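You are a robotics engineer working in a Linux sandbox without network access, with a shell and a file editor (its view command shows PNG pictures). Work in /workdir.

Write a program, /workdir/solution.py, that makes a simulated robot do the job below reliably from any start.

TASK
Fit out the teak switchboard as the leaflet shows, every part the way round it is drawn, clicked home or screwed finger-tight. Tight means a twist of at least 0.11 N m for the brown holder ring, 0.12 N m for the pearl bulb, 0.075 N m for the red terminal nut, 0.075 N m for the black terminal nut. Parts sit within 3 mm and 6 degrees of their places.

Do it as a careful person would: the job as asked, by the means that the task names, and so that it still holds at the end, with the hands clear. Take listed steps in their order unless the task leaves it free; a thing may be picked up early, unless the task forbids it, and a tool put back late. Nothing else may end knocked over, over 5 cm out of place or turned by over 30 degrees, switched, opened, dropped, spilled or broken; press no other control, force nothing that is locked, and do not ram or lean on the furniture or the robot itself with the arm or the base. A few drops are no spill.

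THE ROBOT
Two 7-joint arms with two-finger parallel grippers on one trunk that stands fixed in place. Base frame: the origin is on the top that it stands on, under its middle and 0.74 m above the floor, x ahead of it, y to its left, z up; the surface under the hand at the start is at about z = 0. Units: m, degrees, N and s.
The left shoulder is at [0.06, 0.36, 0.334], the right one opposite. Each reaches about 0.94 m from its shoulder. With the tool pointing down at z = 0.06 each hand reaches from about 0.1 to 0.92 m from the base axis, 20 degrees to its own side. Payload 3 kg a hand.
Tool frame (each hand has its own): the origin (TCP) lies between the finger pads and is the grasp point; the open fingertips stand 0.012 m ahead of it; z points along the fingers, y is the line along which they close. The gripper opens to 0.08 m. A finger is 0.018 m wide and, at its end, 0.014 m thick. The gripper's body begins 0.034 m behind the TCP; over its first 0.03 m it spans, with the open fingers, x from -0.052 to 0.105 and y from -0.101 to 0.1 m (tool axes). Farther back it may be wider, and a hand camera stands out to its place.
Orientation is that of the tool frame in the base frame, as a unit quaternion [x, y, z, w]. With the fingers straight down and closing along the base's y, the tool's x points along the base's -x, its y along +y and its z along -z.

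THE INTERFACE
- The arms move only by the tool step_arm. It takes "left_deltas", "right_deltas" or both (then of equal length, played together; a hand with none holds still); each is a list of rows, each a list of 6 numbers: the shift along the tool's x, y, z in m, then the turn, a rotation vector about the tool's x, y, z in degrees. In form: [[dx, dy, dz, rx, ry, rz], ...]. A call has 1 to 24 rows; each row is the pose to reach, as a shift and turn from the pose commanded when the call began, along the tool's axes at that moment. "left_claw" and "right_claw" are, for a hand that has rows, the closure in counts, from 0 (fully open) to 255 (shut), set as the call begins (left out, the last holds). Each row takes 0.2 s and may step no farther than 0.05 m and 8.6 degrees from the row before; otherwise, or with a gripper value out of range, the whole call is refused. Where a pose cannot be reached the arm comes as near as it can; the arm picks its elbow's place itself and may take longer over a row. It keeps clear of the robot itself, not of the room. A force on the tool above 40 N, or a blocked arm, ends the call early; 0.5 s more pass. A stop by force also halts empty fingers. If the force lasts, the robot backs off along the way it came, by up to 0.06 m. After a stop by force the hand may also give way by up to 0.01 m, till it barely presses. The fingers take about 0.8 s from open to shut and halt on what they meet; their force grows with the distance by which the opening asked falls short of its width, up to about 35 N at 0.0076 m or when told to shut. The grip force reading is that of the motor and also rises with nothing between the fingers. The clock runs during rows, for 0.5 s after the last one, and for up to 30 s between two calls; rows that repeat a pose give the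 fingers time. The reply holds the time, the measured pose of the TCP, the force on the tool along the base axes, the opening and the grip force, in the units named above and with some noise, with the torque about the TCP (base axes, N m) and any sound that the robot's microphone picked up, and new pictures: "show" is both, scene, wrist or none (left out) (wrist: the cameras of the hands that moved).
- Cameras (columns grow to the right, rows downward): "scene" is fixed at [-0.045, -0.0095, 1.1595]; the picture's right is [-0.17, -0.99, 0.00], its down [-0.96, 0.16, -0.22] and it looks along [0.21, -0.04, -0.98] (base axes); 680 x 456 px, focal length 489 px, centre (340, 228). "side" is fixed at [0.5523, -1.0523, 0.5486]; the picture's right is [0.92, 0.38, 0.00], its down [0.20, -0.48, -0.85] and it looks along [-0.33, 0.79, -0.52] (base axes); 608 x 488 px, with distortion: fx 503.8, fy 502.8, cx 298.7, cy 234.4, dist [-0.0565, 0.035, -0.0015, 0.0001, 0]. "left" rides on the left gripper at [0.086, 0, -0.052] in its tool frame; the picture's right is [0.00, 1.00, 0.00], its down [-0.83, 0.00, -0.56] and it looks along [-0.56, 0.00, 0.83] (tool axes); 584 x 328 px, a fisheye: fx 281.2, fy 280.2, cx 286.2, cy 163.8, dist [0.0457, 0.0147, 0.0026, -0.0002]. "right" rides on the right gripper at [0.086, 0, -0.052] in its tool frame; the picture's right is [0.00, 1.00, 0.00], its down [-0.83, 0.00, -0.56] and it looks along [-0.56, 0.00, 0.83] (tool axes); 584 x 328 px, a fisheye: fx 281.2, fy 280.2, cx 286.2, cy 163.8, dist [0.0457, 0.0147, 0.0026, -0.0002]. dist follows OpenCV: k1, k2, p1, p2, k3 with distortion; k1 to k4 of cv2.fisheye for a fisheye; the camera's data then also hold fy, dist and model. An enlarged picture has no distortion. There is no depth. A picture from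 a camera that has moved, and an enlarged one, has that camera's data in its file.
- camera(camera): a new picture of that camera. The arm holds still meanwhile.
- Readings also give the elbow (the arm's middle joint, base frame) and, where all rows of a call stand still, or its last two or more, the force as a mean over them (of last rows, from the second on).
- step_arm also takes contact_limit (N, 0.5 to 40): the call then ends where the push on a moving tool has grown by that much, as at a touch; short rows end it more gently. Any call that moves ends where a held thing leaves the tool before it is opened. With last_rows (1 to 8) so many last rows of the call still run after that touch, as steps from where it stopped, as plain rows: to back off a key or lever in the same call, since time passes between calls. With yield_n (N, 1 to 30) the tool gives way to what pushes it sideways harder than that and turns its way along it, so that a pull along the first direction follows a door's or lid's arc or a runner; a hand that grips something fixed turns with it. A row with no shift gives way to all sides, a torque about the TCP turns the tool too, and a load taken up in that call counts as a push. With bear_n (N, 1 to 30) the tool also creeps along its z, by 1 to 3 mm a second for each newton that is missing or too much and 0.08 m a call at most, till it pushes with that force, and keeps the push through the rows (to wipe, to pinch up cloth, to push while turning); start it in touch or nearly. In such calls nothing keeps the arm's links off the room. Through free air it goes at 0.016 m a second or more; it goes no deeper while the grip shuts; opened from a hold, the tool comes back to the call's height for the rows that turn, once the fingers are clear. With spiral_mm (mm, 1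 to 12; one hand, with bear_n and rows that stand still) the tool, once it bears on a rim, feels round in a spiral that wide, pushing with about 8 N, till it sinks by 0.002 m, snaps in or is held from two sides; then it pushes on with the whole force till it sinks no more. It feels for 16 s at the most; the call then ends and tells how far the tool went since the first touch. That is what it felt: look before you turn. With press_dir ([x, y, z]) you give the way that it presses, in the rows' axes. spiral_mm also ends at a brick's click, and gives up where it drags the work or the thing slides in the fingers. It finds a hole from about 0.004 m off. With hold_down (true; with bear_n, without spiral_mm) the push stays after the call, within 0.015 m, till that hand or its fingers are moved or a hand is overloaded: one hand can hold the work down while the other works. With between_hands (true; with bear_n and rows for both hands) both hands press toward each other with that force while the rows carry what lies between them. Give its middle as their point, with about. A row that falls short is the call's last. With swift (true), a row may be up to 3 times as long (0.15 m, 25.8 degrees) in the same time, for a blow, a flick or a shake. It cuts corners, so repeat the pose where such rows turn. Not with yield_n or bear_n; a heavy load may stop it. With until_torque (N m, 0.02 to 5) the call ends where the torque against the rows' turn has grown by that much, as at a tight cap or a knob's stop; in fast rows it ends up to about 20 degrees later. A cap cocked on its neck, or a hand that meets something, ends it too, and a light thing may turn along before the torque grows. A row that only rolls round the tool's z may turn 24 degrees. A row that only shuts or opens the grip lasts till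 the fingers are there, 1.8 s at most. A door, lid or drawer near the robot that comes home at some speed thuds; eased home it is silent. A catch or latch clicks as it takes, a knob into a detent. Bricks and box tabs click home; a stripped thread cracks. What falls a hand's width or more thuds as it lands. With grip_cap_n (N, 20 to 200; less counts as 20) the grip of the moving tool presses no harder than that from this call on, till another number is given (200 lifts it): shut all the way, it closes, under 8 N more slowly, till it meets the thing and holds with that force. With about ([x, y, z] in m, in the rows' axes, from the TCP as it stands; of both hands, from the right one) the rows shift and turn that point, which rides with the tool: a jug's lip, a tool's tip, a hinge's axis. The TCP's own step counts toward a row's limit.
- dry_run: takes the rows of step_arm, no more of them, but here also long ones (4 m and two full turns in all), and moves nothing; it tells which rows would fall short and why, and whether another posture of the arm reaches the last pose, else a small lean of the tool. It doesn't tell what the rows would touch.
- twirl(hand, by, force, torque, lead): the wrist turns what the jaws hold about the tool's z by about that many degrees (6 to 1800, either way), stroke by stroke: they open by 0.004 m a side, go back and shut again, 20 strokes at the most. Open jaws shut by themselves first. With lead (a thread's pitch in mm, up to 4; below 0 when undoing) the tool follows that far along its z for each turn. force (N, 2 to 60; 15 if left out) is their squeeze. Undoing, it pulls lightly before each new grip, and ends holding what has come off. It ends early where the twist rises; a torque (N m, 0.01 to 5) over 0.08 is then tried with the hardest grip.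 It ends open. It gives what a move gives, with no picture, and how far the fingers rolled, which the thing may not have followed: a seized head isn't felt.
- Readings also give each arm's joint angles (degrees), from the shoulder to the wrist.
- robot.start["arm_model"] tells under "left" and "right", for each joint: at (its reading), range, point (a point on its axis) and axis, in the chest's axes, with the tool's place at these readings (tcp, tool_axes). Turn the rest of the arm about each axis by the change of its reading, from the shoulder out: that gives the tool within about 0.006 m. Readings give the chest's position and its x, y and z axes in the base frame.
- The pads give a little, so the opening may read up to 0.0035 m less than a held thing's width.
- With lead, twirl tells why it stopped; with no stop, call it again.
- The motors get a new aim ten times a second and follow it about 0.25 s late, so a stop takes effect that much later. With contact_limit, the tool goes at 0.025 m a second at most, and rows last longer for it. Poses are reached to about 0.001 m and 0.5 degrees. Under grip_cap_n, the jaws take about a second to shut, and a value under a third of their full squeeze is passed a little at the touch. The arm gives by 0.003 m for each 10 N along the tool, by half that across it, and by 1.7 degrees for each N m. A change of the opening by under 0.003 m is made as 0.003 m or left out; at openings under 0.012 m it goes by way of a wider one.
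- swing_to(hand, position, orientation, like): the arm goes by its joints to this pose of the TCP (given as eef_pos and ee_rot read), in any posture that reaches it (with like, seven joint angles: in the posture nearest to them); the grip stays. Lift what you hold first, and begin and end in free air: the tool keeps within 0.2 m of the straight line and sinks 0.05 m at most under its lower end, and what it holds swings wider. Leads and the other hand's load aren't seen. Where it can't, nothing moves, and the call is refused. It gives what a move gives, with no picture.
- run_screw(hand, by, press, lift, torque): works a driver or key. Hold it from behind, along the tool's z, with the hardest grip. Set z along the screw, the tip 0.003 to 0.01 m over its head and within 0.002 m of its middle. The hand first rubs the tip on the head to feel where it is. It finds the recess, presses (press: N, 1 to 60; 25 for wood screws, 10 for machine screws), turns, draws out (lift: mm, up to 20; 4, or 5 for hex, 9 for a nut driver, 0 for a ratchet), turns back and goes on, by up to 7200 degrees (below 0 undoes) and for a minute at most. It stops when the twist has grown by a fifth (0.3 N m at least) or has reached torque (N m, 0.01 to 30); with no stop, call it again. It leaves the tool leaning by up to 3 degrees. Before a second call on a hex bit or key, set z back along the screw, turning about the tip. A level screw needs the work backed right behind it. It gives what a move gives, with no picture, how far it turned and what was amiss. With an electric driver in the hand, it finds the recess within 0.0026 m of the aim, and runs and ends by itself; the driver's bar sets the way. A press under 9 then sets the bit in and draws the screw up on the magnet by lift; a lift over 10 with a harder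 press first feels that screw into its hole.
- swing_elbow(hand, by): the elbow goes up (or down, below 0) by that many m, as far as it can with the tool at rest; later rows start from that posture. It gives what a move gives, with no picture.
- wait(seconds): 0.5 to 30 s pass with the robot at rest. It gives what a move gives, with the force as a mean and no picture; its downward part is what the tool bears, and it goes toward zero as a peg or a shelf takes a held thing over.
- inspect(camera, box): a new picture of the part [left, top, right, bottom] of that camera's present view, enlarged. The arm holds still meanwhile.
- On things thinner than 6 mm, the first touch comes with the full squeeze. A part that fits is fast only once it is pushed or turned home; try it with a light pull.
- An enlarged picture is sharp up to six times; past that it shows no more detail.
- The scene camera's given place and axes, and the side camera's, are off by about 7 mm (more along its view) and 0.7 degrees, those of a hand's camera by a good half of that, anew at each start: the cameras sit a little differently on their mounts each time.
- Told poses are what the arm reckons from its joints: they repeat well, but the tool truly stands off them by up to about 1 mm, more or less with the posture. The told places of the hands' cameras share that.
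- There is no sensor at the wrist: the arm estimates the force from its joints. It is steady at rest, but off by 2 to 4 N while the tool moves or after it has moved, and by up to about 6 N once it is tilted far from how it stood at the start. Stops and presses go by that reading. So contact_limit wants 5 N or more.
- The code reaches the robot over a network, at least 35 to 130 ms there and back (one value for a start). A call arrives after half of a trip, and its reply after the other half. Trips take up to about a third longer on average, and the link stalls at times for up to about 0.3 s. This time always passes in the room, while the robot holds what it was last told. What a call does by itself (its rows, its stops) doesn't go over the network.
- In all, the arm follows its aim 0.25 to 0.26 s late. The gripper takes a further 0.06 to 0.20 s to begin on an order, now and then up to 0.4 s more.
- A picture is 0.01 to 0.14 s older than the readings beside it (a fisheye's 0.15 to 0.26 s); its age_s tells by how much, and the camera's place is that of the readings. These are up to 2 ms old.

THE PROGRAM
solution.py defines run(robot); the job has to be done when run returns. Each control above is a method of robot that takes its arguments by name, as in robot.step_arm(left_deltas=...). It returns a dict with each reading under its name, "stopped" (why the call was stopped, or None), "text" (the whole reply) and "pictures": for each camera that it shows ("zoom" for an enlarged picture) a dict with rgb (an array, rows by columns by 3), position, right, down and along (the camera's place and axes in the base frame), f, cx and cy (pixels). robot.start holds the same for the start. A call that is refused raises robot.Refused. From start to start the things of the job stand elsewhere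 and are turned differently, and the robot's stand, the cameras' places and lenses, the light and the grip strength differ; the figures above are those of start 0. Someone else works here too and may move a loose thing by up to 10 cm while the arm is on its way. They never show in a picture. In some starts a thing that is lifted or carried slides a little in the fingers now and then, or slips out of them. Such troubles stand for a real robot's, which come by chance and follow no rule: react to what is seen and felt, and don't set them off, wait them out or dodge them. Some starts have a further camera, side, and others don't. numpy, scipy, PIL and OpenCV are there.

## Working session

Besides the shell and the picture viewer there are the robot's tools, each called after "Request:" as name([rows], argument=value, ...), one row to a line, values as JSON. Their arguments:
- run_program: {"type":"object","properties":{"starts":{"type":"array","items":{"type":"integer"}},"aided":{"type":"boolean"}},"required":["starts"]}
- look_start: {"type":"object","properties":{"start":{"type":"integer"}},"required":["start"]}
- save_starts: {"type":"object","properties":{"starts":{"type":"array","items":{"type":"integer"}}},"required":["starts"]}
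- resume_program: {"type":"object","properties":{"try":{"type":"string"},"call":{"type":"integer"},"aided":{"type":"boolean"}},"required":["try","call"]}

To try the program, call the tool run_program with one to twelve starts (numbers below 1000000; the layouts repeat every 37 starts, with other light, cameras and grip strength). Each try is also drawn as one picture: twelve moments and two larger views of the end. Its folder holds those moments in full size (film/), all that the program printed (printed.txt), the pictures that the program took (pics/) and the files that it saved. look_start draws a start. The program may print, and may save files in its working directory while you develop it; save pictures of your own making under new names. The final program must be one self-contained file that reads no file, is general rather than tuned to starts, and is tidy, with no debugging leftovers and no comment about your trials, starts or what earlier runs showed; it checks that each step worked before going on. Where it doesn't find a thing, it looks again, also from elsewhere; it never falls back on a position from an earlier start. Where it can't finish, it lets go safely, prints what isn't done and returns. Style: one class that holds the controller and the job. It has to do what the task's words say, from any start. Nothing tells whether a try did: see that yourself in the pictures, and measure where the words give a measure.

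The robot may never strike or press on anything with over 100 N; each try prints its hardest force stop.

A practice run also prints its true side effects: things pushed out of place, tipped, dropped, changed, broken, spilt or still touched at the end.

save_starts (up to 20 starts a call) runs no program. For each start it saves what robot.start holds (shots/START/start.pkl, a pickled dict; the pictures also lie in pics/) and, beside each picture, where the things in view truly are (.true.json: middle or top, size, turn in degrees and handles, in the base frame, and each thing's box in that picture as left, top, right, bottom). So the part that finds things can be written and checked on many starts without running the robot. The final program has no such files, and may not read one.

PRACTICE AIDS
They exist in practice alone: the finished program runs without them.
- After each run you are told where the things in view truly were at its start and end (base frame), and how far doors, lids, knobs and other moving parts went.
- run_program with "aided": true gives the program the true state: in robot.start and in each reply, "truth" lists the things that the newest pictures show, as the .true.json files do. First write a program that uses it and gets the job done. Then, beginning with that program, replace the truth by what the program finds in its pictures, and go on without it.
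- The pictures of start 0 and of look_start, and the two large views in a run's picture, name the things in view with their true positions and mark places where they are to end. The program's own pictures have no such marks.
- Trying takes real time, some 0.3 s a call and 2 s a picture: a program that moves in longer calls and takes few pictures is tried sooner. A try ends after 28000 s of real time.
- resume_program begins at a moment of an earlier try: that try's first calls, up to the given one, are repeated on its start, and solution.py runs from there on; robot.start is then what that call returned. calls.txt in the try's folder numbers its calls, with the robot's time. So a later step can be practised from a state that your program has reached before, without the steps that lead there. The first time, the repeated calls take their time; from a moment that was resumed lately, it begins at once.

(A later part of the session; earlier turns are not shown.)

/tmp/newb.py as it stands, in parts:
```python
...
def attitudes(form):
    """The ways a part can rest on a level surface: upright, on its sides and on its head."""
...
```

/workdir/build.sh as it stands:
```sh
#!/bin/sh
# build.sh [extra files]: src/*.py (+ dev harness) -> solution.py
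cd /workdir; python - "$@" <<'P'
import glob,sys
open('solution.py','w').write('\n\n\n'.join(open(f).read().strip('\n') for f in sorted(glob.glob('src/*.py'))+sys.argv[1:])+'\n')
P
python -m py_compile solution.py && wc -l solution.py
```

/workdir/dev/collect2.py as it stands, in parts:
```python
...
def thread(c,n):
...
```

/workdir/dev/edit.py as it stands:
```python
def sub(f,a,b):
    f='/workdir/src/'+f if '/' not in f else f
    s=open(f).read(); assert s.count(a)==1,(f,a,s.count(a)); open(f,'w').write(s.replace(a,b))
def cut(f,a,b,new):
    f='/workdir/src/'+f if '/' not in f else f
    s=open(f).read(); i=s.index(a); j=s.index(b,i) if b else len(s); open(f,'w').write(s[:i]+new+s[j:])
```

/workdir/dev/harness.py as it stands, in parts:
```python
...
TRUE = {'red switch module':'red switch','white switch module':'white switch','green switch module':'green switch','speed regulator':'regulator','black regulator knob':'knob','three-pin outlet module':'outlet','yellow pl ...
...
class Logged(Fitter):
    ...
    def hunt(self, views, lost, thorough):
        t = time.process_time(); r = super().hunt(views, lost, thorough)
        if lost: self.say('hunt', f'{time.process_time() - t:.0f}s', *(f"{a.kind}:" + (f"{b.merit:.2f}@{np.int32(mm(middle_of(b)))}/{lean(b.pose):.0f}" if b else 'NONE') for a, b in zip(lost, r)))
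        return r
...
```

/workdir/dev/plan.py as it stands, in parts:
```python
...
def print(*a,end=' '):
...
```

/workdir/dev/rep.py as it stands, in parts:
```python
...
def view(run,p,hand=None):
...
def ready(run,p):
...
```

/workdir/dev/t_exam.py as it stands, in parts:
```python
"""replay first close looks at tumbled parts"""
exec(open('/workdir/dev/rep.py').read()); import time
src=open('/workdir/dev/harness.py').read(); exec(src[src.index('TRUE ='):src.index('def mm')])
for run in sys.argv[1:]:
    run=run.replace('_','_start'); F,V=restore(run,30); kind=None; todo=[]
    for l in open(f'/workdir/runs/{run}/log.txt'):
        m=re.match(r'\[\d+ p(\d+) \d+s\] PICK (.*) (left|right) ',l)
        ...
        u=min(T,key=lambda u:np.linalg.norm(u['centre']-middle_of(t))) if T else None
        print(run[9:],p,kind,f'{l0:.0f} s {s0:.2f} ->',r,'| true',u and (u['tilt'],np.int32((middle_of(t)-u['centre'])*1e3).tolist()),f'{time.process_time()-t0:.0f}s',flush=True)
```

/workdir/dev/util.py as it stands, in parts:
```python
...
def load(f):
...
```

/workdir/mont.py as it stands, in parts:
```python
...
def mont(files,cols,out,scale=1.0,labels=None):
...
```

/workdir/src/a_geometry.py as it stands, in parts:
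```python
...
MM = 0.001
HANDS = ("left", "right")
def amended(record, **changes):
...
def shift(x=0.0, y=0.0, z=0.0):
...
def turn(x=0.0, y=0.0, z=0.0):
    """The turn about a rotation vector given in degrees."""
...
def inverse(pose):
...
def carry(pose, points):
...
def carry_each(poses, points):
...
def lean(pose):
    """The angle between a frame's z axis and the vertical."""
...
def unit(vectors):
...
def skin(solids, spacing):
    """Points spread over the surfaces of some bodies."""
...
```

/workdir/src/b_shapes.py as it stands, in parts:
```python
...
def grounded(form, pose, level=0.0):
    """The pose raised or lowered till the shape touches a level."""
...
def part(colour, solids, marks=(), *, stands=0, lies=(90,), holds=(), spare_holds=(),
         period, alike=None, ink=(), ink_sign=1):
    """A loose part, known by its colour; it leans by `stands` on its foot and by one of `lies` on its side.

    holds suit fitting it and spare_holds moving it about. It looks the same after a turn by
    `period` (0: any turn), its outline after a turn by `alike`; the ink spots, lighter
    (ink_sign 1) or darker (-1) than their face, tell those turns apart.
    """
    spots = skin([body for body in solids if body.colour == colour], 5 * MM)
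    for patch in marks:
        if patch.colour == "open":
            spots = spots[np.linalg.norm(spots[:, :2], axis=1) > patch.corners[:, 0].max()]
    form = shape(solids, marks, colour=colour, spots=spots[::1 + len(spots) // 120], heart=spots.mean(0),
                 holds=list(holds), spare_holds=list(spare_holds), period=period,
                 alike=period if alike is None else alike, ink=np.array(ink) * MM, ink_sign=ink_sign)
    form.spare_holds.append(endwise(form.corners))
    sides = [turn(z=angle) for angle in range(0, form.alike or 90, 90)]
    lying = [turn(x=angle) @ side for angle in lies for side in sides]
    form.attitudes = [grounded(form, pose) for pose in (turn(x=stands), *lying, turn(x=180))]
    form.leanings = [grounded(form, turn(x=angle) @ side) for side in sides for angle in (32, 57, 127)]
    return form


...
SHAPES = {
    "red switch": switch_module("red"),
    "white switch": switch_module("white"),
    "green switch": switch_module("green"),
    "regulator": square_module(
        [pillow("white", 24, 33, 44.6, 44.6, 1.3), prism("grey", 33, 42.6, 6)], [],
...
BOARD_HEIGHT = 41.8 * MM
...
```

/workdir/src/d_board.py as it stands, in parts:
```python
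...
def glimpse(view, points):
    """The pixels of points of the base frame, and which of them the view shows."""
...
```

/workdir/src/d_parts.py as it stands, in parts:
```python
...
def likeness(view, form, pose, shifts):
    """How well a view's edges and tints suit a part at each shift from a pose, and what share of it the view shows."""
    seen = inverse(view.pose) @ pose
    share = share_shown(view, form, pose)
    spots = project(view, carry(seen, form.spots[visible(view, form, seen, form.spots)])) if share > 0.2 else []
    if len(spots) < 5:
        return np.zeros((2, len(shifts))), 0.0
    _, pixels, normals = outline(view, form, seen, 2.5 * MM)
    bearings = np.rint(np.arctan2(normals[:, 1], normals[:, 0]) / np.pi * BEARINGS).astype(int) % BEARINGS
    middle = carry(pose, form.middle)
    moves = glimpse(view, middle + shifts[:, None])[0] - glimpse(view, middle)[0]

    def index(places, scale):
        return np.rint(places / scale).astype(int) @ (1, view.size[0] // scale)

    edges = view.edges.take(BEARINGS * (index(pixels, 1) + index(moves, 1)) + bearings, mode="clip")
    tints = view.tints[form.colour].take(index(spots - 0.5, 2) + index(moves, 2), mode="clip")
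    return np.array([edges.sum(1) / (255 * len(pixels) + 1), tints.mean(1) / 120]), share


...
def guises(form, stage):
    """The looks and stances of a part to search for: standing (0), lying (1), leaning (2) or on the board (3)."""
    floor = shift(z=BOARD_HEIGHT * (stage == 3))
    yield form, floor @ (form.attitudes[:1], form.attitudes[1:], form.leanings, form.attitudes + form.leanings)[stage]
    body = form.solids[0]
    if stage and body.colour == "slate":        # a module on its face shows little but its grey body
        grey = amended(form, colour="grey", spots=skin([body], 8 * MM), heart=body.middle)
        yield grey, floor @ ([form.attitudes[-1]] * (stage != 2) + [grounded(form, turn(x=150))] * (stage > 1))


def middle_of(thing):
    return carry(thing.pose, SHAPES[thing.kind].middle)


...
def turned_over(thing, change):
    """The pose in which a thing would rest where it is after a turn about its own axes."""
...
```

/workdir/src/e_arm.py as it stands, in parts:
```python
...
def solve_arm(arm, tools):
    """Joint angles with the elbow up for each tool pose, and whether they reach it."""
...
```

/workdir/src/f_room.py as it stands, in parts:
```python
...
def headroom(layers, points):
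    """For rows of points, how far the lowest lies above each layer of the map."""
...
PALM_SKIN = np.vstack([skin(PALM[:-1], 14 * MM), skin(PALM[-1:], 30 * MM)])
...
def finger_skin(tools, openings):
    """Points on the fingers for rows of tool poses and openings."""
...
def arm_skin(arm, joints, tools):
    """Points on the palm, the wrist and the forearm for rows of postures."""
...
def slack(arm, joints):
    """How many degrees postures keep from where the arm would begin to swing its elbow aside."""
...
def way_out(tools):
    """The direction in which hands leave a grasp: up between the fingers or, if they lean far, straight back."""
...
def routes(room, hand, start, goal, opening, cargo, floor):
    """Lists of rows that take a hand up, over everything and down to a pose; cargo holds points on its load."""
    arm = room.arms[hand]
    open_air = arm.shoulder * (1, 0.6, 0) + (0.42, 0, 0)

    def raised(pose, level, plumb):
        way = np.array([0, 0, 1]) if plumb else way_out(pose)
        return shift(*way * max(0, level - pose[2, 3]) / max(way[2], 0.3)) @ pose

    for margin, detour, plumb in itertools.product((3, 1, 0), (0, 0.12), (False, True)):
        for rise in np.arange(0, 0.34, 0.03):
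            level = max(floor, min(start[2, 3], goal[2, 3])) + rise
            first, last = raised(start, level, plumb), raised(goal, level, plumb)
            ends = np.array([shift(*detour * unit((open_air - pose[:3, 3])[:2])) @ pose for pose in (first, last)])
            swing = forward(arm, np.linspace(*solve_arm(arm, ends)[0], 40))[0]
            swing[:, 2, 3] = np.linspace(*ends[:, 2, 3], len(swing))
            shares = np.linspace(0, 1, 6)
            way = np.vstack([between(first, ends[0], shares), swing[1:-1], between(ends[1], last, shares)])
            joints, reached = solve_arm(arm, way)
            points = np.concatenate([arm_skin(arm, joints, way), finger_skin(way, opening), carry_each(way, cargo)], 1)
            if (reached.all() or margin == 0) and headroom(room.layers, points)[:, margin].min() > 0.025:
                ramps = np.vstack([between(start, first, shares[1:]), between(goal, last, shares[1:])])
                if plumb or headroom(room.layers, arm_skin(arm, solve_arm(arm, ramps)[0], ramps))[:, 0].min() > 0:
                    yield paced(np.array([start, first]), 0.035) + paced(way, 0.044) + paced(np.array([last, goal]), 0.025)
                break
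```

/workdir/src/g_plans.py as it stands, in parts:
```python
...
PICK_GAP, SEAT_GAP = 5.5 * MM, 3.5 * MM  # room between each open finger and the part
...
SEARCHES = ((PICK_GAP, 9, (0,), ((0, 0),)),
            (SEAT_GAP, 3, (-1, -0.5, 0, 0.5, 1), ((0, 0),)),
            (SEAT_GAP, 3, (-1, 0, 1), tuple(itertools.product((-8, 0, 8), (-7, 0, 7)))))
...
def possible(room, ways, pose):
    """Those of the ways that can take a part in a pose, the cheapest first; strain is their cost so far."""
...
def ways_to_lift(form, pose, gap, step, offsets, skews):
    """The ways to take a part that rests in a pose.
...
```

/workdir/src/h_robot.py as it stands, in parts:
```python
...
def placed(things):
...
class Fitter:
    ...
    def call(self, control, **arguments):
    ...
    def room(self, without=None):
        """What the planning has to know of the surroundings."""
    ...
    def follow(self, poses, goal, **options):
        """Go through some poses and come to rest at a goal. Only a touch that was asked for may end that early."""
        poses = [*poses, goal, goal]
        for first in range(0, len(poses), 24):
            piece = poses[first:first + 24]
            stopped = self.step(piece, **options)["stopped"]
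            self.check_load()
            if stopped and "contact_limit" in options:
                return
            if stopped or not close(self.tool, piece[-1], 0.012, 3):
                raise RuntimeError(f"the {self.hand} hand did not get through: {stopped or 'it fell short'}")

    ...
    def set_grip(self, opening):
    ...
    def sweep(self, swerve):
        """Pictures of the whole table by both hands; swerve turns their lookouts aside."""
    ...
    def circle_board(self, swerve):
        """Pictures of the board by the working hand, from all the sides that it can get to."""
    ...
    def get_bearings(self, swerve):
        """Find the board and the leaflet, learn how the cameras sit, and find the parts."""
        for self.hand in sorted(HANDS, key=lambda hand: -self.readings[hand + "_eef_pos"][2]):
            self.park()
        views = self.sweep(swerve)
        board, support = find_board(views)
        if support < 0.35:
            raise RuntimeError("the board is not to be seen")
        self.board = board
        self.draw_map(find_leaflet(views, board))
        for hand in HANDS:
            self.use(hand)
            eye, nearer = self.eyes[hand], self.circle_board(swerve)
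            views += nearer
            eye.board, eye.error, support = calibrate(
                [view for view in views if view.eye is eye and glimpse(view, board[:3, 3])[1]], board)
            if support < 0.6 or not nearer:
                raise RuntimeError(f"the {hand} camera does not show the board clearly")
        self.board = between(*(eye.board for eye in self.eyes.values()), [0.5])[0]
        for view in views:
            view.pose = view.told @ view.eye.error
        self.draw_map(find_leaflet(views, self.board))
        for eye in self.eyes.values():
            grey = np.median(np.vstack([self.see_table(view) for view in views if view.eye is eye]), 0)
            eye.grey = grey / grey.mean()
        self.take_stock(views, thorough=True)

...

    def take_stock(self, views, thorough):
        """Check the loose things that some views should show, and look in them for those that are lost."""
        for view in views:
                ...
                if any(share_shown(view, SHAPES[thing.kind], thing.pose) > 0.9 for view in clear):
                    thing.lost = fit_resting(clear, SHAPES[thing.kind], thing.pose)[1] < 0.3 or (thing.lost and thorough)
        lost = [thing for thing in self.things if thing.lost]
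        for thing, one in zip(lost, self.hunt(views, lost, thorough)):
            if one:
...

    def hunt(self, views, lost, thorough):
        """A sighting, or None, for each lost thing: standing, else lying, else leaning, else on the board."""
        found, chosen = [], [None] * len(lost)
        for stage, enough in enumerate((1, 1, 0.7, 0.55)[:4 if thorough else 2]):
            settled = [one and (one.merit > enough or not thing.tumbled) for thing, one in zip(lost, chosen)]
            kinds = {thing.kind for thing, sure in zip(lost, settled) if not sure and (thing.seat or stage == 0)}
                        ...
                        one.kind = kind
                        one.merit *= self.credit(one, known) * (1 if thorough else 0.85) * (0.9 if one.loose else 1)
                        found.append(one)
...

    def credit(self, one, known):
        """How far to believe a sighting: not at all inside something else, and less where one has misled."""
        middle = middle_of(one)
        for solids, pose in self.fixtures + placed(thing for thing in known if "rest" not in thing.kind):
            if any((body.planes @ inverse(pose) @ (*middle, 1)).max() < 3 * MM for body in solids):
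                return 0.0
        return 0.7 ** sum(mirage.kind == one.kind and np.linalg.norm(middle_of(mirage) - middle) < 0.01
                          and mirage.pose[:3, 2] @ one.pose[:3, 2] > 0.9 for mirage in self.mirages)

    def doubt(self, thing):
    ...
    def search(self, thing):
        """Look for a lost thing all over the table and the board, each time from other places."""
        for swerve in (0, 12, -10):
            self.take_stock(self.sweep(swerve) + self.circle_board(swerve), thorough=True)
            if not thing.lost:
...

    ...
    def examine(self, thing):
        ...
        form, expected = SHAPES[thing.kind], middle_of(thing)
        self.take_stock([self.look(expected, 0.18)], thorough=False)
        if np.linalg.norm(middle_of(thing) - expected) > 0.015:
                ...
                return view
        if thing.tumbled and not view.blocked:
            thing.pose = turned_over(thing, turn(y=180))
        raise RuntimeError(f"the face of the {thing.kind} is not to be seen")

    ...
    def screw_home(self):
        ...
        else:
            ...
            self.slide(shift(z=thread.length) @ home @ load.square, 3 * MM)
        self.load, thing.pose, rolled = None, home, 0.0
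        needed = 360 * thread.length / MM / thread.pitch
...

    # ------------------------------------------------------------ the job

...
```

View /workdir/v/g19.png

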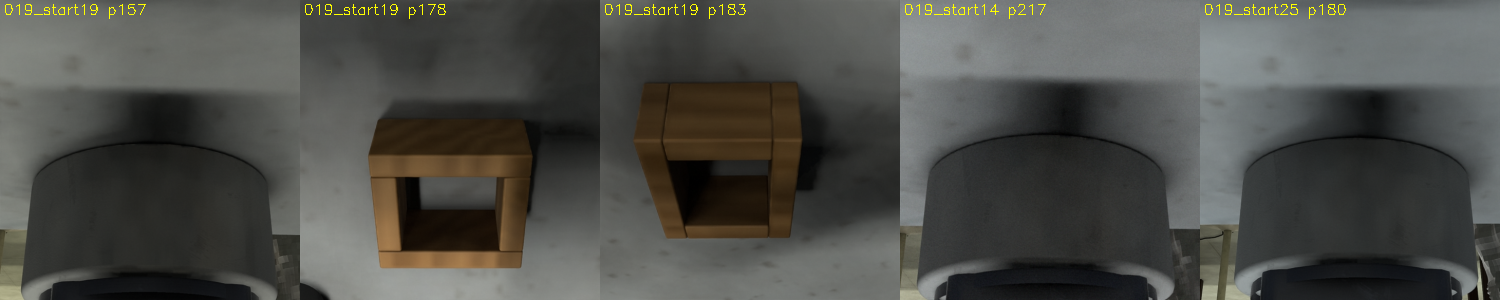

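```bash
cd /workdir; python - <<'E'
exec(open('dev/edit.py').read())
sub('d_parts.py','tints.mean(1) / 120]), share','tints.mean(1) / (255 * form.cover)]), share')
sub('b_shapes.py','''                 holds=list(holds), spare_holds''','''                 cover=1.0 if colour == "grey" else 0.47,       # the share of those spots that should show the colour
                 holds=list(holds), spare_holds''')
cut('d_parts.py','    floor = shift(z=BOARD_HEIGHT * (stage == 3))','\n\ndef middle_of','''    floor, body = shift(z=BOARD_HEIGHT * (stage == 3)), form.solids[0]
    shaded = amended(form, cover=0.3) if stage and form.colour == "white" else form
    yield shaded, floor @ (form.attitudes[:1], form.attitudes[1:], form.leanings, form.attitudes + form.leanings)[stage]
    if stage and body.colour == "slate":        # a module on its face shows little but its grey body
        grey = amended(form, colour="grey", cover=1.0, spots=skin([body], 8 * MM), heart=body.middle)
        yield grey, floor @ ([form.attitudes[-1]] * (stage != 2) + [grounded(form, turn(x=150))] * (stage > 1))
''')
sub('h_robot.py','''        middle = middle_of(one)
        for solids, pose in self.fixtures + placed(thing for thing in known if "rest" not in thing.kind):
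            if any((body.planes @ inverse(pose) @ (*middle, 1)).max() < 3 * MM for body in solids):
                return 0.0
''','''        middle, form = middle_of(one), SHAPES[one.kind]
        core = carry(one.pose, (form.middle + skin(form.solids, 8 * MM)) / 2)
        inside = core[:, 2] < 0
        for solids, pose in self.fixtures + placed(other for other in known if (one.kind, other.kind) != ("bulb", "round rest")):
            for body in solids:
                inside |= (carry(inverse(pose), core) @ body.planes[:, :3].T + body.planes[:, 3]).max(1) < 2 * MM
        if inside.mean() > 0.15:
            return 0.0
''')
sub('h_robot.py','''        if thing.tumbled and not view.blocked:
            thing.pose = turned_over(thing, turn(y=180))
''','''        if thing.tumbled and view.blocked:
            self.doubt(thing)
        elif thing.tumbled:
            thing.pose = turned_over(thing, turn(y=180))
''')
E
cat > dev/t_hunt.py <<'E'
"""replay the searches of runs"""
exec(open('/workdir/dev/rep.py').read()); import time
src=open('/workdir/dev/harness.py').read(); exec(src[src.index('TRUE ='):src.index('def mm')])
plain=share_out
def share_out(found,kinds):
    global FOUND; FOUND=found; return plain(found,kinds)
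for run in sys.argv[1:]:
    only=run.split(':')[1:]; run=run.split(':')[0].replace('_','_start'); todo=[]; kind=None
    for l in open(f'/workdir/runs/{run}/log.txt'):
        m=re.match(r'Setback: the (.*) slipped out',l)
        if m: kind=m[1]
        m=re.match(r'\[\d+ p(\d+) \d+s\] hunt',l)
        if m and kind: todo.append((int(m[1]),kind)); kind=None
    for p,kind in todo:
        if only and str(p) not in only: continue
        F,V=ready(run,p); views=[V(q) for q in range(p-15,p+1)]; views=[v for v in views if v.l['opening']>.07]; F.mirages=[]
        T={tuple(u['centre']):u for v in views for u in v.l['truth'] if TRUE.get(u['name'],u['name'])==kind}
        t=[t for t in F.things if t.kind==kind and t.pose is None][0]; t0=time.process_time()
        F.take_stock(views,True); mine=sorted((o for o in FOUND if o.kind==kind),key=lambda o:-o.merit)
        def off(o): return min([(round(1e3*np.linalg.norm(middle_of(o)-c)),u['tilt']) for c,u in T.items()] or [(0,-1)])
        good=[o for o in mine if off(o)[0]<15][:1]; bad=[o for o in mine if off(o)[0]>=30][:1]
        print(run[9:],p,kind,'LOST' if t.lost else 'ok' if off(t)[0]<15 else 'WRONG',*(f'{o.merit:.2f} {lean(o.pose):.0f}/{off(o)[1]}' for o in good),'| bad',*(f'{o.merit:.2f}@{np.int32(1e3*middle_of(o))}' for o in bad),f'{time.process_time()-t0:.0f}s',flush=True)
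E
export OMP_NUM_THREADS=1; (timeout 570 python dev/t_hunt.py 019_{10,11,14,16,17,19} > /tmp/f1.txt 2>&1 & timeout 570 python dev/t_hunt.py 019_{21,22,23,24,25,26} > /tmp/f2.txt 2>&1; wait); cat /tmp/f1.txt /tmp/f2.txt
```

```text
10 43 white switch ok 0.67 85/85 | bad 0.37@[ 95 128  26] 37s
10 94 grey capacitor ok 0.72 0/0 | bad 0.49@[ 43 -46  13] 26s
10 118 regulator ok 0.85 0/0 | bad 0.42@[67 -9 21] 19s
10 154 fuse carrier ok 0.78 0/0 | bad 0.36@[ 318 -301   18] 15s
10 216 tester ok 0.83 90/90 | bad 2s
11 39 red switch ok 0.78 0/0 | bad 0.49@[61  2 17] 5s
11 145 grey capacitor ok 0.61 90/90 | bad 0.59@[59  1 13] 14s
11 169 grey capacitor ok 0.64 90/90 | bad 0.60@[58  3 13] 13s
11 220 knob ok 0.85 0/0 | bad 0.34@[70  1 12] 3s
11 247 bulb ok 0.66 78/78 | bad 0.20@[73 25 33] 7s
14 43 white switch ok 0.68 0/0 | bad 0.44@[62 -1 17] 33s
14 71 green switch ok 0.79 0/0 | bad 0.40@[73 10 17] 5s
14 138 fuse carrier ok 0.79 0/0 | bad 0.28@[98  7 18] 12s
14 179 blue pilot light ok 0.80 0/0 | bad 2s
14 215 grey capacitor WRONG 0.61 90/90 | bad 0.65@[59  0 13] 15s
16 80 fuse carrier ok 0.64 74/74 | bad 0.30@[98  3 27] 21s
16 113 orange pilot light ok 0.58 84/84 | bad 2s
16 251 blue pilot light ok 0.77 84/84 | bad 3s
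16 301 blue capacitor ok 0.80 90/-1 | bad 2s
16 330 blue capacitor ok 0.84 90/-1 | bad 2s
16 358 tester ok 0.77 90/90 | bad 2s
17 48 white switch ok 0.66 0/0 | bad 0.42@[72  7 27] 34s
17 94 outlet ok 0.80 0/0 | bad 0.37@[65 11 16] 6s
17 129 blue pilot light ok 0.57 84/84 | bad 2s
17 161 black nut ok 0.94 0/0 | bad 0.38@[477 352   7] 6s
17 219 bulb ok 0.72 78/78 | bad 0.00@[472 -50  19] 3s
19 48 white switch ok 0.65 0/0 | bad 0.44@[62 -3 17] 31s
19 115 orange pilot light ok 0.78 84/84 | bad 2s
19 155 grey capacitor WRONG | bad 0.64@[59  1 13] 13s
19 223 blue capacitor ok 0.84 90/-1 | bad 2s
19 278 bulb ok 0.67 78/78 | bad 6s
21 39 red switch ok 0.79 85/85 | bad 0.42@[62 -1 17] 5s
21 117 fuse carrier ok 0.69 74/72 | bad 0.37@[351 235  22] 27s
21 149 orange pilot light ok 0.67 84/84 | bad 2s
21 191 red nut ok 0.95 0/0 | bad 2s
21 210 red nut ok 0.87 0/90 | bad 2s
21 274 blue capacitor ok 0.86 90/-1 | bad 2s
21 320 holder ring ok 0.95 180/0 | bad 2s
22 39 red switch ok 0.78 0/0 | bad 0.41@[72  4 17] 5s
22 89 outlet ok 0.76 0/0 | bad 0.37@[62  5 16] 5s
22 112 fuse carrier ok 0.77 74/74 | bad 0.29@[98  3 18] 13s
22 239 fuse carrier ok 0.70 74/74 | bad 0.33@[99  0 19] 25s
22 265 holder ring ok 0.96 180/0 | bad 13s
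22 360 tester ok 0.85 180/180 | bad 2s
22 389 tester ok 0.80 180/180 | bad 2s
22 423 knob ok 0.89 0/0 | bad 0.40@[439 563   8] 15s
23 70 outlet ok 0.80 0/0 | bad 0.30@[68 -9 16] 7s
23 103 fuse carrier ok 0.74 0/0 | bad 0.29@[275  92  27] 21s
23 150 fuse carrier ok 0.75 0/0 | bad 0.28@[274  92  26] 21s
23 195 black nut ok 0.69 2/0 | bad 0.34@[77  0  8] 15s
23 233 grey capacitor ok 0.58 90/90 | bad 0.56@[ 695 -320   21] 14s
24 50 white switch ok 0.74 85/85 | bad 0.39@[65  2 17] 14s
24 96 outlet ok 0.57 85/85 | bad 0.47@[ 68 -18  19] 18s
24 134 fuse carrier ok 0.77 0/0 | bad 0.40@[ 248 -362   26] 18s
24 170 red nut ok 0.93 180/180 | bad 2s
24 238 grey capacitor ok 0.67 90/90 | bad 0.47@[62  1 13] 14s
24 307 knob ok 0.81 0/0 | bad 0.28@[71 -1  8] 4s
24 339 bulb ok 0.72 78/78 | bad 0.17@[ 240 -367   19] 4s
25 39 red switch ok 0.80 0/0 | bad 0.47@[62 -1 17] 5s
25 123 red nut ok 0.91 180/0 | bad 2s
25 178 grey capacitor WRONG 0.62 90/90 | bad 0.62@[59  0 13] 14s
25 247 knob ok 0.82 0/0 | bad 0.38@[70 -2 12] 4s
25 270 holder ring ok 0.95 180/0 | bad 2s
26 48 white switch ok 0.61 0/0 | bad 0.55@[ 16 466  23] 33s
26 76 green switch ok 0.75 85/85 | bad 0.44@[70 -6 17] 5s
26 113 outlet ok 0.56 180/0 | bad 0.44@[64 -8 24] 15s
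26 153 blue pilot light ok 0.72 84/84 | bad 2s
26 185 black nut ok 0.64 24/0 | bad 0.35@[73  4  8] 9s
```

```bash
cd /workdir; python - <<'E'
exec(open('dev/edit.py').read())
f='src/h_robot.py'; s=open(f).read()
s=s.replace('self.take_stock(views, thorough=True)','self.take_stock(views, zeal=1)').replace(', thorough=False)',')')
open(f,'w').write(s)
sub('h_robot.py','''    def take_stock(self, views, thorough):
        """Check the loose things that some views should show, and look in them for those that are lost."""''','''    def take_stock(self, views, zeal=0.85):
        """Check the loose things that some views should show, and look in them for those that are lost.

        zeal scales the merit of each sighting; from 1 on, the search takes in the unlikely places too.
        """''')
sub('h_robot.py','(thing.lost and thorough)','(thing.lost and zeal >= 1)')
sub('h_robot.py','self.hunt(views, lost, thorough)','self.hunt(views, lost, zeal)')
sub('h_robot.py','def hunt(self, views, lost, thorough)','def hunt(self, views, lost, zeal)')
sub('h_robot.py','[:4 if thorough else 2]','[:4 if zeal >= 1 else 2]')
sub('h_robot.py','one.merit > enough or','one.merit > enough * max(zeal, 1) or')
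sub('h_robot.py','(1 if thorough else 0.85)','zeal')
sub('h_robot.py','''        for swerve in (0, 12, -10):
            self.take_stock(self.sweep(swerve) + self.circle_board(swerve), thorough=True)''','''        for swerve, zeal in ((0, 1), (12, 1.15), (-10, 1.4)):
            self.take_stock(self.sweep(swerve) + self.circle_board(swerve), zeal)''')
cut('f_room.py','    def raised(pose','            ends = np','''    def raised(pose, level, slant):
        way = way_out(pose) if slant is None else np.array([*slant * unit((open_air - pose[:3, 3])[:2]), 1])
        return shift(*way * max(0, level - pose[2, 3]) / max(way[2], 0.3)) @ pose

    for margin, (detour, slant) in itertools.product((3, 1, 0), ((0, None), (0, 0), (0.12, None), (0.12, 0), (0.04, 0.7))):
        for rise in np.arange(0, 0.34, 0.03):
            level = max(floor, min(start[2, 3], goal[2, 3])) + rise
            first, last = raised(start, level, slant), raised(goal, level, slant)
''')
sub('f_room.py','if plumb or headroom','if slant == 0 or headroom')
sub('f_room.py','''cargo holds points on its load."""''','''cargo holds points on its load.

    The later ones keep nearer to the open air in front of the robot, by a detour or by a slant of the rise and descent.
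    """''')
E
cat > /tmp/t3.py <<'E'
exec(open('/workdir/dev/rep.py').read())
ims=[]
for run,p,kind,c in (('019_start10',44,'white switch',[.043,-.048,.012]),('019_start16',114,'orange pilot light',[.076,.244,.01])):
    F,V=ready(run,p); t=[t for t in F.things if t.kind==kind][0]; room=F.room(without=t); form=SHAPES[kind]
    print(t.pose)
    for S in SEARCHES:
        W=ways_to_lift(form,t.pose,*S); tools=np.array([t.pose@w.grasp for w in W]); tips=headroom(room.layers,finger_skin(tools,np.array([w.opening for w in W])))[:,0]>1.2*MM
        palm=headroom(room.layers,carry_each(tools,PALM_SKIN))[:,1]>.003
        print(len(W),tips.sum(),palm.sum(),(tips&palm).sum(),len(possible(room,W,t.pose)))
        for h in HANDS:
            k=tips&palm
            if k.any():
                j,r=solve_arm(room.arms[h],tools[k]); print(h,r.sum(),(r&(slack(room.arms[h],j)>0)).sum(), (r&(headroom(room.layers,arm_skin(room.arms[h],j,tools[k]))[:,1]>.003)).sum())
    for q in range(p-16,p):
        v=V(q); px,ok=glimpse(v,np.array(c))
        if ok:
            s=v.f/np.linalg.norm(v.pose[:3,3]-c)*.11
            ims.append(cv2.warpAffine(v.rgb[...,::-1],np.float32([[150/s,0,150-px[0]*150/s],[0,150/s,150-px[1]*150/s]]),(300,300)))
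mont(ims,5,'/workdir/v/o24.png',1.0,['']*len(ims))
E
OMP_NUM_THREADS=1 python /tmp/t3.py
```

```text
[[ 0.03 -0.94 -0.33  0.05]
 [ 0.08  0.34 -0.94 -0.03]
 [ 1.   -0.    0.09  0.01]
 [ 0.    0.    0.    1.  ]]
172 0 0 0 0
2568 48 16 6 0
left 6 0 0
right 0 0 0
10064 636 126 58 0
left 58 24 0
right 0 0 0
[[ 0.15  0.1  -0.98  0.09]
 [-0.99  0.02 -0.15  0.25]
 [ 0.    0.99  0.1   0.01]
 [ 0.    0.    0.    1.  ]]
140 0 0 0 0
2100 0 0 0 0
12648 56 0 0 0
```

View /workdir/v/o24.png

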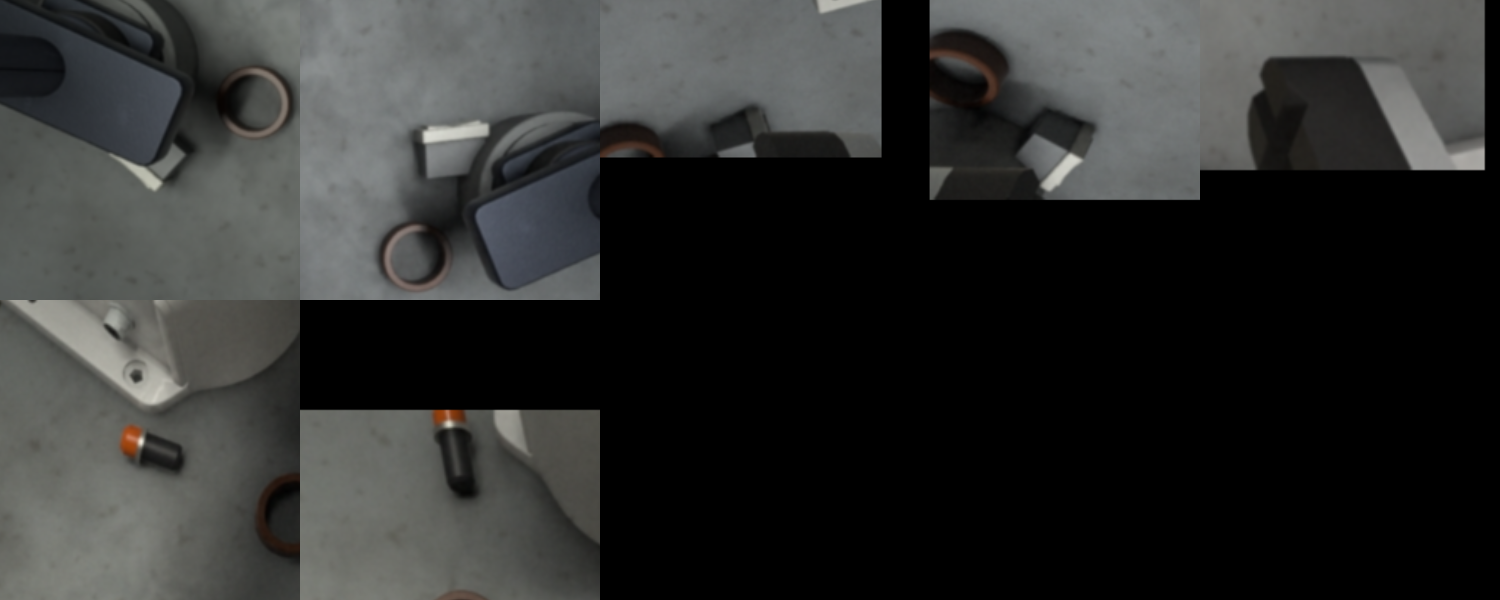

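```bash
cd /workdir; python - <<'E'
exec(open('dev/edit.py').read())
sub('h_robot.py','''        for first in range(0, len(poses), 24):
''','''        for first in range(0, len(poses) - 1, 23):
''')
cut('h_robot.py','        self.load, thing.pose, rolled = None, home, 0.0','    # ------------------------------------------------------------ the job','''        self.load, thing.pose, thing.loose, thing.tumbled = None, shift(z=thread.length) @ home, 10.0, True
        self.tighten(thing.kind, thread)
        thing.pose = home

    def tighten(self, kind, thread):
        """Turn what is between the fingers down its whole thread, till it takes the torque."""
        needed, rolled = 360 * thread.length / MM / thread.pitch, 0.0
        for _ in range(6):
            reply = self.call("twirl", hand=self.hand, by=min(1440, 1.5 * needed - rolled + 10), force=15,
                              torque=thread.torque, lead=thread.pitch)
            rolled += abs(reply.get("fingers rolled", 0))
            if "torque asked" in (reply["stopped"] or ""):
                if rolled > 0.7 * needed:
                    return
                self.call("twirl", hand=self.hand, by=-rolled - 90, force=30, lead=-thread.pitch)
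                self.set_grip(self.opening + 2 * SEAT_GAP)
                raise RuntimeError(f"the {kind} sat askew on its thread")
            if rolled > 1.5 * needed:
                break
        raise RuntimeError(f"the {kind} does not screw home")

''')
E
sed -i 's/def hunt(self, views, lost, thorough)/def hunt(self, views, lost, zeal)/; s/super().hunt(views, lost, thorough)/super().hunt(views, lost, zeal)/' dev/harness.py
grep -h "twirl" runs/01[369]_start*/log.txt | sed 's/^[^]]*] *//; s/\[[-0-9. ]*\] [0-9.]*$//' | sed 's/[0-9.]\+/N/g' | sort | uniq -c; python - <<'E'
import re,glob,collections
R=collections.defaultdict(list)
for f in sorted(glob.glob('/workdir/runs/01[369]_start*/log.txt')):
    tot=0
    for l in open(f):
        m=re.search(r'PICK (.*) (left|right)',l)
        if m: k=m[1]; tot=0
        m=re.search(r'twirl.*\] (-?[\d.]+) \[',l)
        if m:
            tot+=float(m[1])
            if 'torque asked' in l: R[k].append(int(tot))
for k in R: print(k,sorted(R[k]))
E
./build.sh dev/harness.py; cd /tmp; OMP_NUM_THREADS=1 timeout 500 python /workdir/dev/sim.py 18 2>&1 | tail -20
```

```text
     64 twirl   [] N 
      3 twirl  the force on the tool passed its limit at N N (the readings are from after the stop) [] N 
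     84 twirl  the twist at the wrist rose to the torque asked for [] N 
red nut [2124, 2124, 2134, 2134, 2151, 2155, 2156, 2161, 2161, 2161, 2165, 2166, 2168, 2171, 2171, 2172, 2174]
black nut [2124, 2139, 2144, 2145, 2151, 2151, 2152, 2155, 2161, 2165, 2171, 2171, 2185, 2185, 2186, 2186, 2189]
holder ring [1055, 1060, 1060, 1060, 1061, 1061, 1062, 1066, 1067, 1070, 1071, 1071, 1071, 1071, 1072, 1076, 1076, 1076, 1077, 1077, 1077, 1079, 1081, 1085, 1087, 1087]
bulb [877, 877, 880, 880, 881, 881, 881, 881, 884, 890, 890, 890, 891, 891, 891, 891, 891, 891, 892, 892, 892, 895, 896, 902]
1961 solution.py
[580 p112 1161s]   measured 
   rest [-0.   0.1] 0 1.0
[583 p113 1162s]   measured 
[586 p113 1167s]   took right 47.8 lean 0 [ 41  -7   0 118   0  81   0]
   held [-0.  -0.1  0. ] -0.2 0.94
[589 p114 1171s]   load 
   board [-0.1  0.1] 0.86
[592 p114 1247s]    twirl  rose to the torque asked for [] 1080.0 [ 415.9 -117.8   69. ] 56.8
[593 p114 1249s] PICK bulb right fit 2.6 cpu 47
   rest [0.5 0.2] 0 1.0
[599 p116 1255s]   measured 
   rest [0. 0.] 0 1.0
[601 p117 1256s]   measured 
[604 p117 1262s]   took right 43.6 lean 0 [ 41  -7   0 118   0  81   0]
   held [-0. -0.  0.] 0.0 0.87
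[607 p118 1267s]   load 
   board [-0.1  0. ] 0.8
[610 p118 1334s]    twirl  rose to the torque asked for [] 950.0 [ 415.9 -117.8  111.6] 52.6
The switchboard is fitted out.
sim 1344 real 49 pics 118 MB 266 left []
```

```bash
cd /workdir; grep -B5 -A2 "twirl  the force" runs/01[369]_start*/log.txt | cut -c1-230 | sed 's/^runs.//; s/log.txt//'; echo 2600 > SIMLIMIT; ls STOP 2>/dev/null; cat dev/sum.py
```

```text
016_start9/-[491 p118 1098s]   took right 47.9 lean 0 [-67  64  70 132 -82  59  -1]
016_start9/-   held [-0.7  0.4  0.4] -0.3 0.87
016_start9/-[495 p119 1105s]   load err [ 2.9 -1.2 -0.1] yaw 0 tilt 0
016_start9/-   board [ 1.8 -0.2] 0.76
016_start9/-[497 p119 1109s]    step_arm  the force on the tool changed by as much as was asked []  [419.2  81.2  72.8] 47.9
016_start9/:[498 p119 1154s]    twirl  the force on the tool passed its limit at 40 N (the readings are from after the stop) [] 726.0 [416.4  82.   63.8] 47.1
016_start9/:[499 p119 1182s]    twirl  the force on the tool passed its limit at 40 N (the readings are from after the stop) [] 330.0 [416.1  82.   63.8] 47.1
016_start9/-[500 p119 1195s]    twirl  the twist at the wrist rose to the torque asked for [] 11.0 [415.9  82.1  63.6] 71.1
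016_start9/-[501 p119 1197s] PICK bulb left fit 0.7 cpu 90
--
019_start19/-[1084 p258 1619s]   took left 47.5 lean 0 [ 11  11   0 161   1   7 -65]
019_start19/-   held [-0.8 -0.3  0.1] -0.5 0.94
019_start19/-[1087 p259 1623s]   load err [ 0.7 -0.4 -0.8] yaw 0 tilt 1
019_start19/-   board [ 0.5 -0.5] 0.8
019_start19/-[1089 p259 1627s]    step_arm  the force on the tool changed by as much as was asked []  [416.1  82.1  72.1] 47.2
019_start19/:[1090 p259 1694s]    twirl  the force on the tool passed its limit at 40 N (the readings are from after the stop) [] 1070.0 [415.6  81.9  68. ] 47.2
019_start19/-[1091 p259 1705s]    twirl  the twist at the wrist rose to the torque asked for [] 1.0 [415.3  81.9  67.9] 71.3
019_start19/-[1092 p259 1707s] PICK bulb right fit 1.0 cpu 159
"""sum.py RUN: what stands out in the logs of a batch"""
import sys,glob,re,numpy as np
def vec(l,k=0): return np.array([float(x) for x in re.findall(r'\[([-\d. e]+)\]',l)[k].split()])
for f in sorted(glob.glob(f'/workdir/runs/{sys.argv[1]}_start*/log.txt'),key=lambda s:int(re.findall(r'start(\d+)',s)[0])):
    print('==',f.split('/')[-2]); kind='';at='';last=None
    for l in open(f):
        l=l.rstrip(); m=re.match(r'\[(\d+) p(\d+) ',l)
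        if m: at=f'{m[1]}/p{m[2]}'
        if 'PICK' in l: kind=re.search(r'PICK (.*) (left|right)',l)[1]; hand=l.split(kind)[1].split()[:2]
        out=None
        if l.startswith('   held') and (np.abs(vec(l)).max()>2.5 or abs(float(l.split()[-2]))>3 or float(l.split()[-1])<.6): out=l.strip()
        elif ' err [' in l and np.abs(vec(l)).max()>2.5: out=l.split('s]')[1].strip()
        elif l.startswith('   board') and (np.abs(vec(l)).max()>1.5): out=l.strip()
        elif 'let go' in l and np.abs(vec(l,1)).max()>2.5: out='let go off '+str(vec(l,1))
        elif 'passed its limit' in l: out='FORCE'+('' if 'bear' in l else ' (plain)')
        elif 'heard' in l and ("['heard: snap']" not in l or 'bear' not in l): out=re.search(r"heard.*'",l)[0]
        elif 'bear' in l and 'heard' not in l and kind not in('holder ring','bulb'): out='no click'
        elif l.startswith(('Setback','Stopped','Traceback','Not fitted','real')) or 'Error' in l: out=l[:130]
        elif 'hunt' in l and 'NONE' in l: out='NONE '+','.join(re.findall(r'([a-z]+ ?[a-z]*):NONE',l))
        if out and out!=last: print(f'  {at} {kind}: {out}')
        if out: last=out
```

```bash
cd /workdir
cp solution.py /tmp/sol_021.py
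```

```text
(no output)
```

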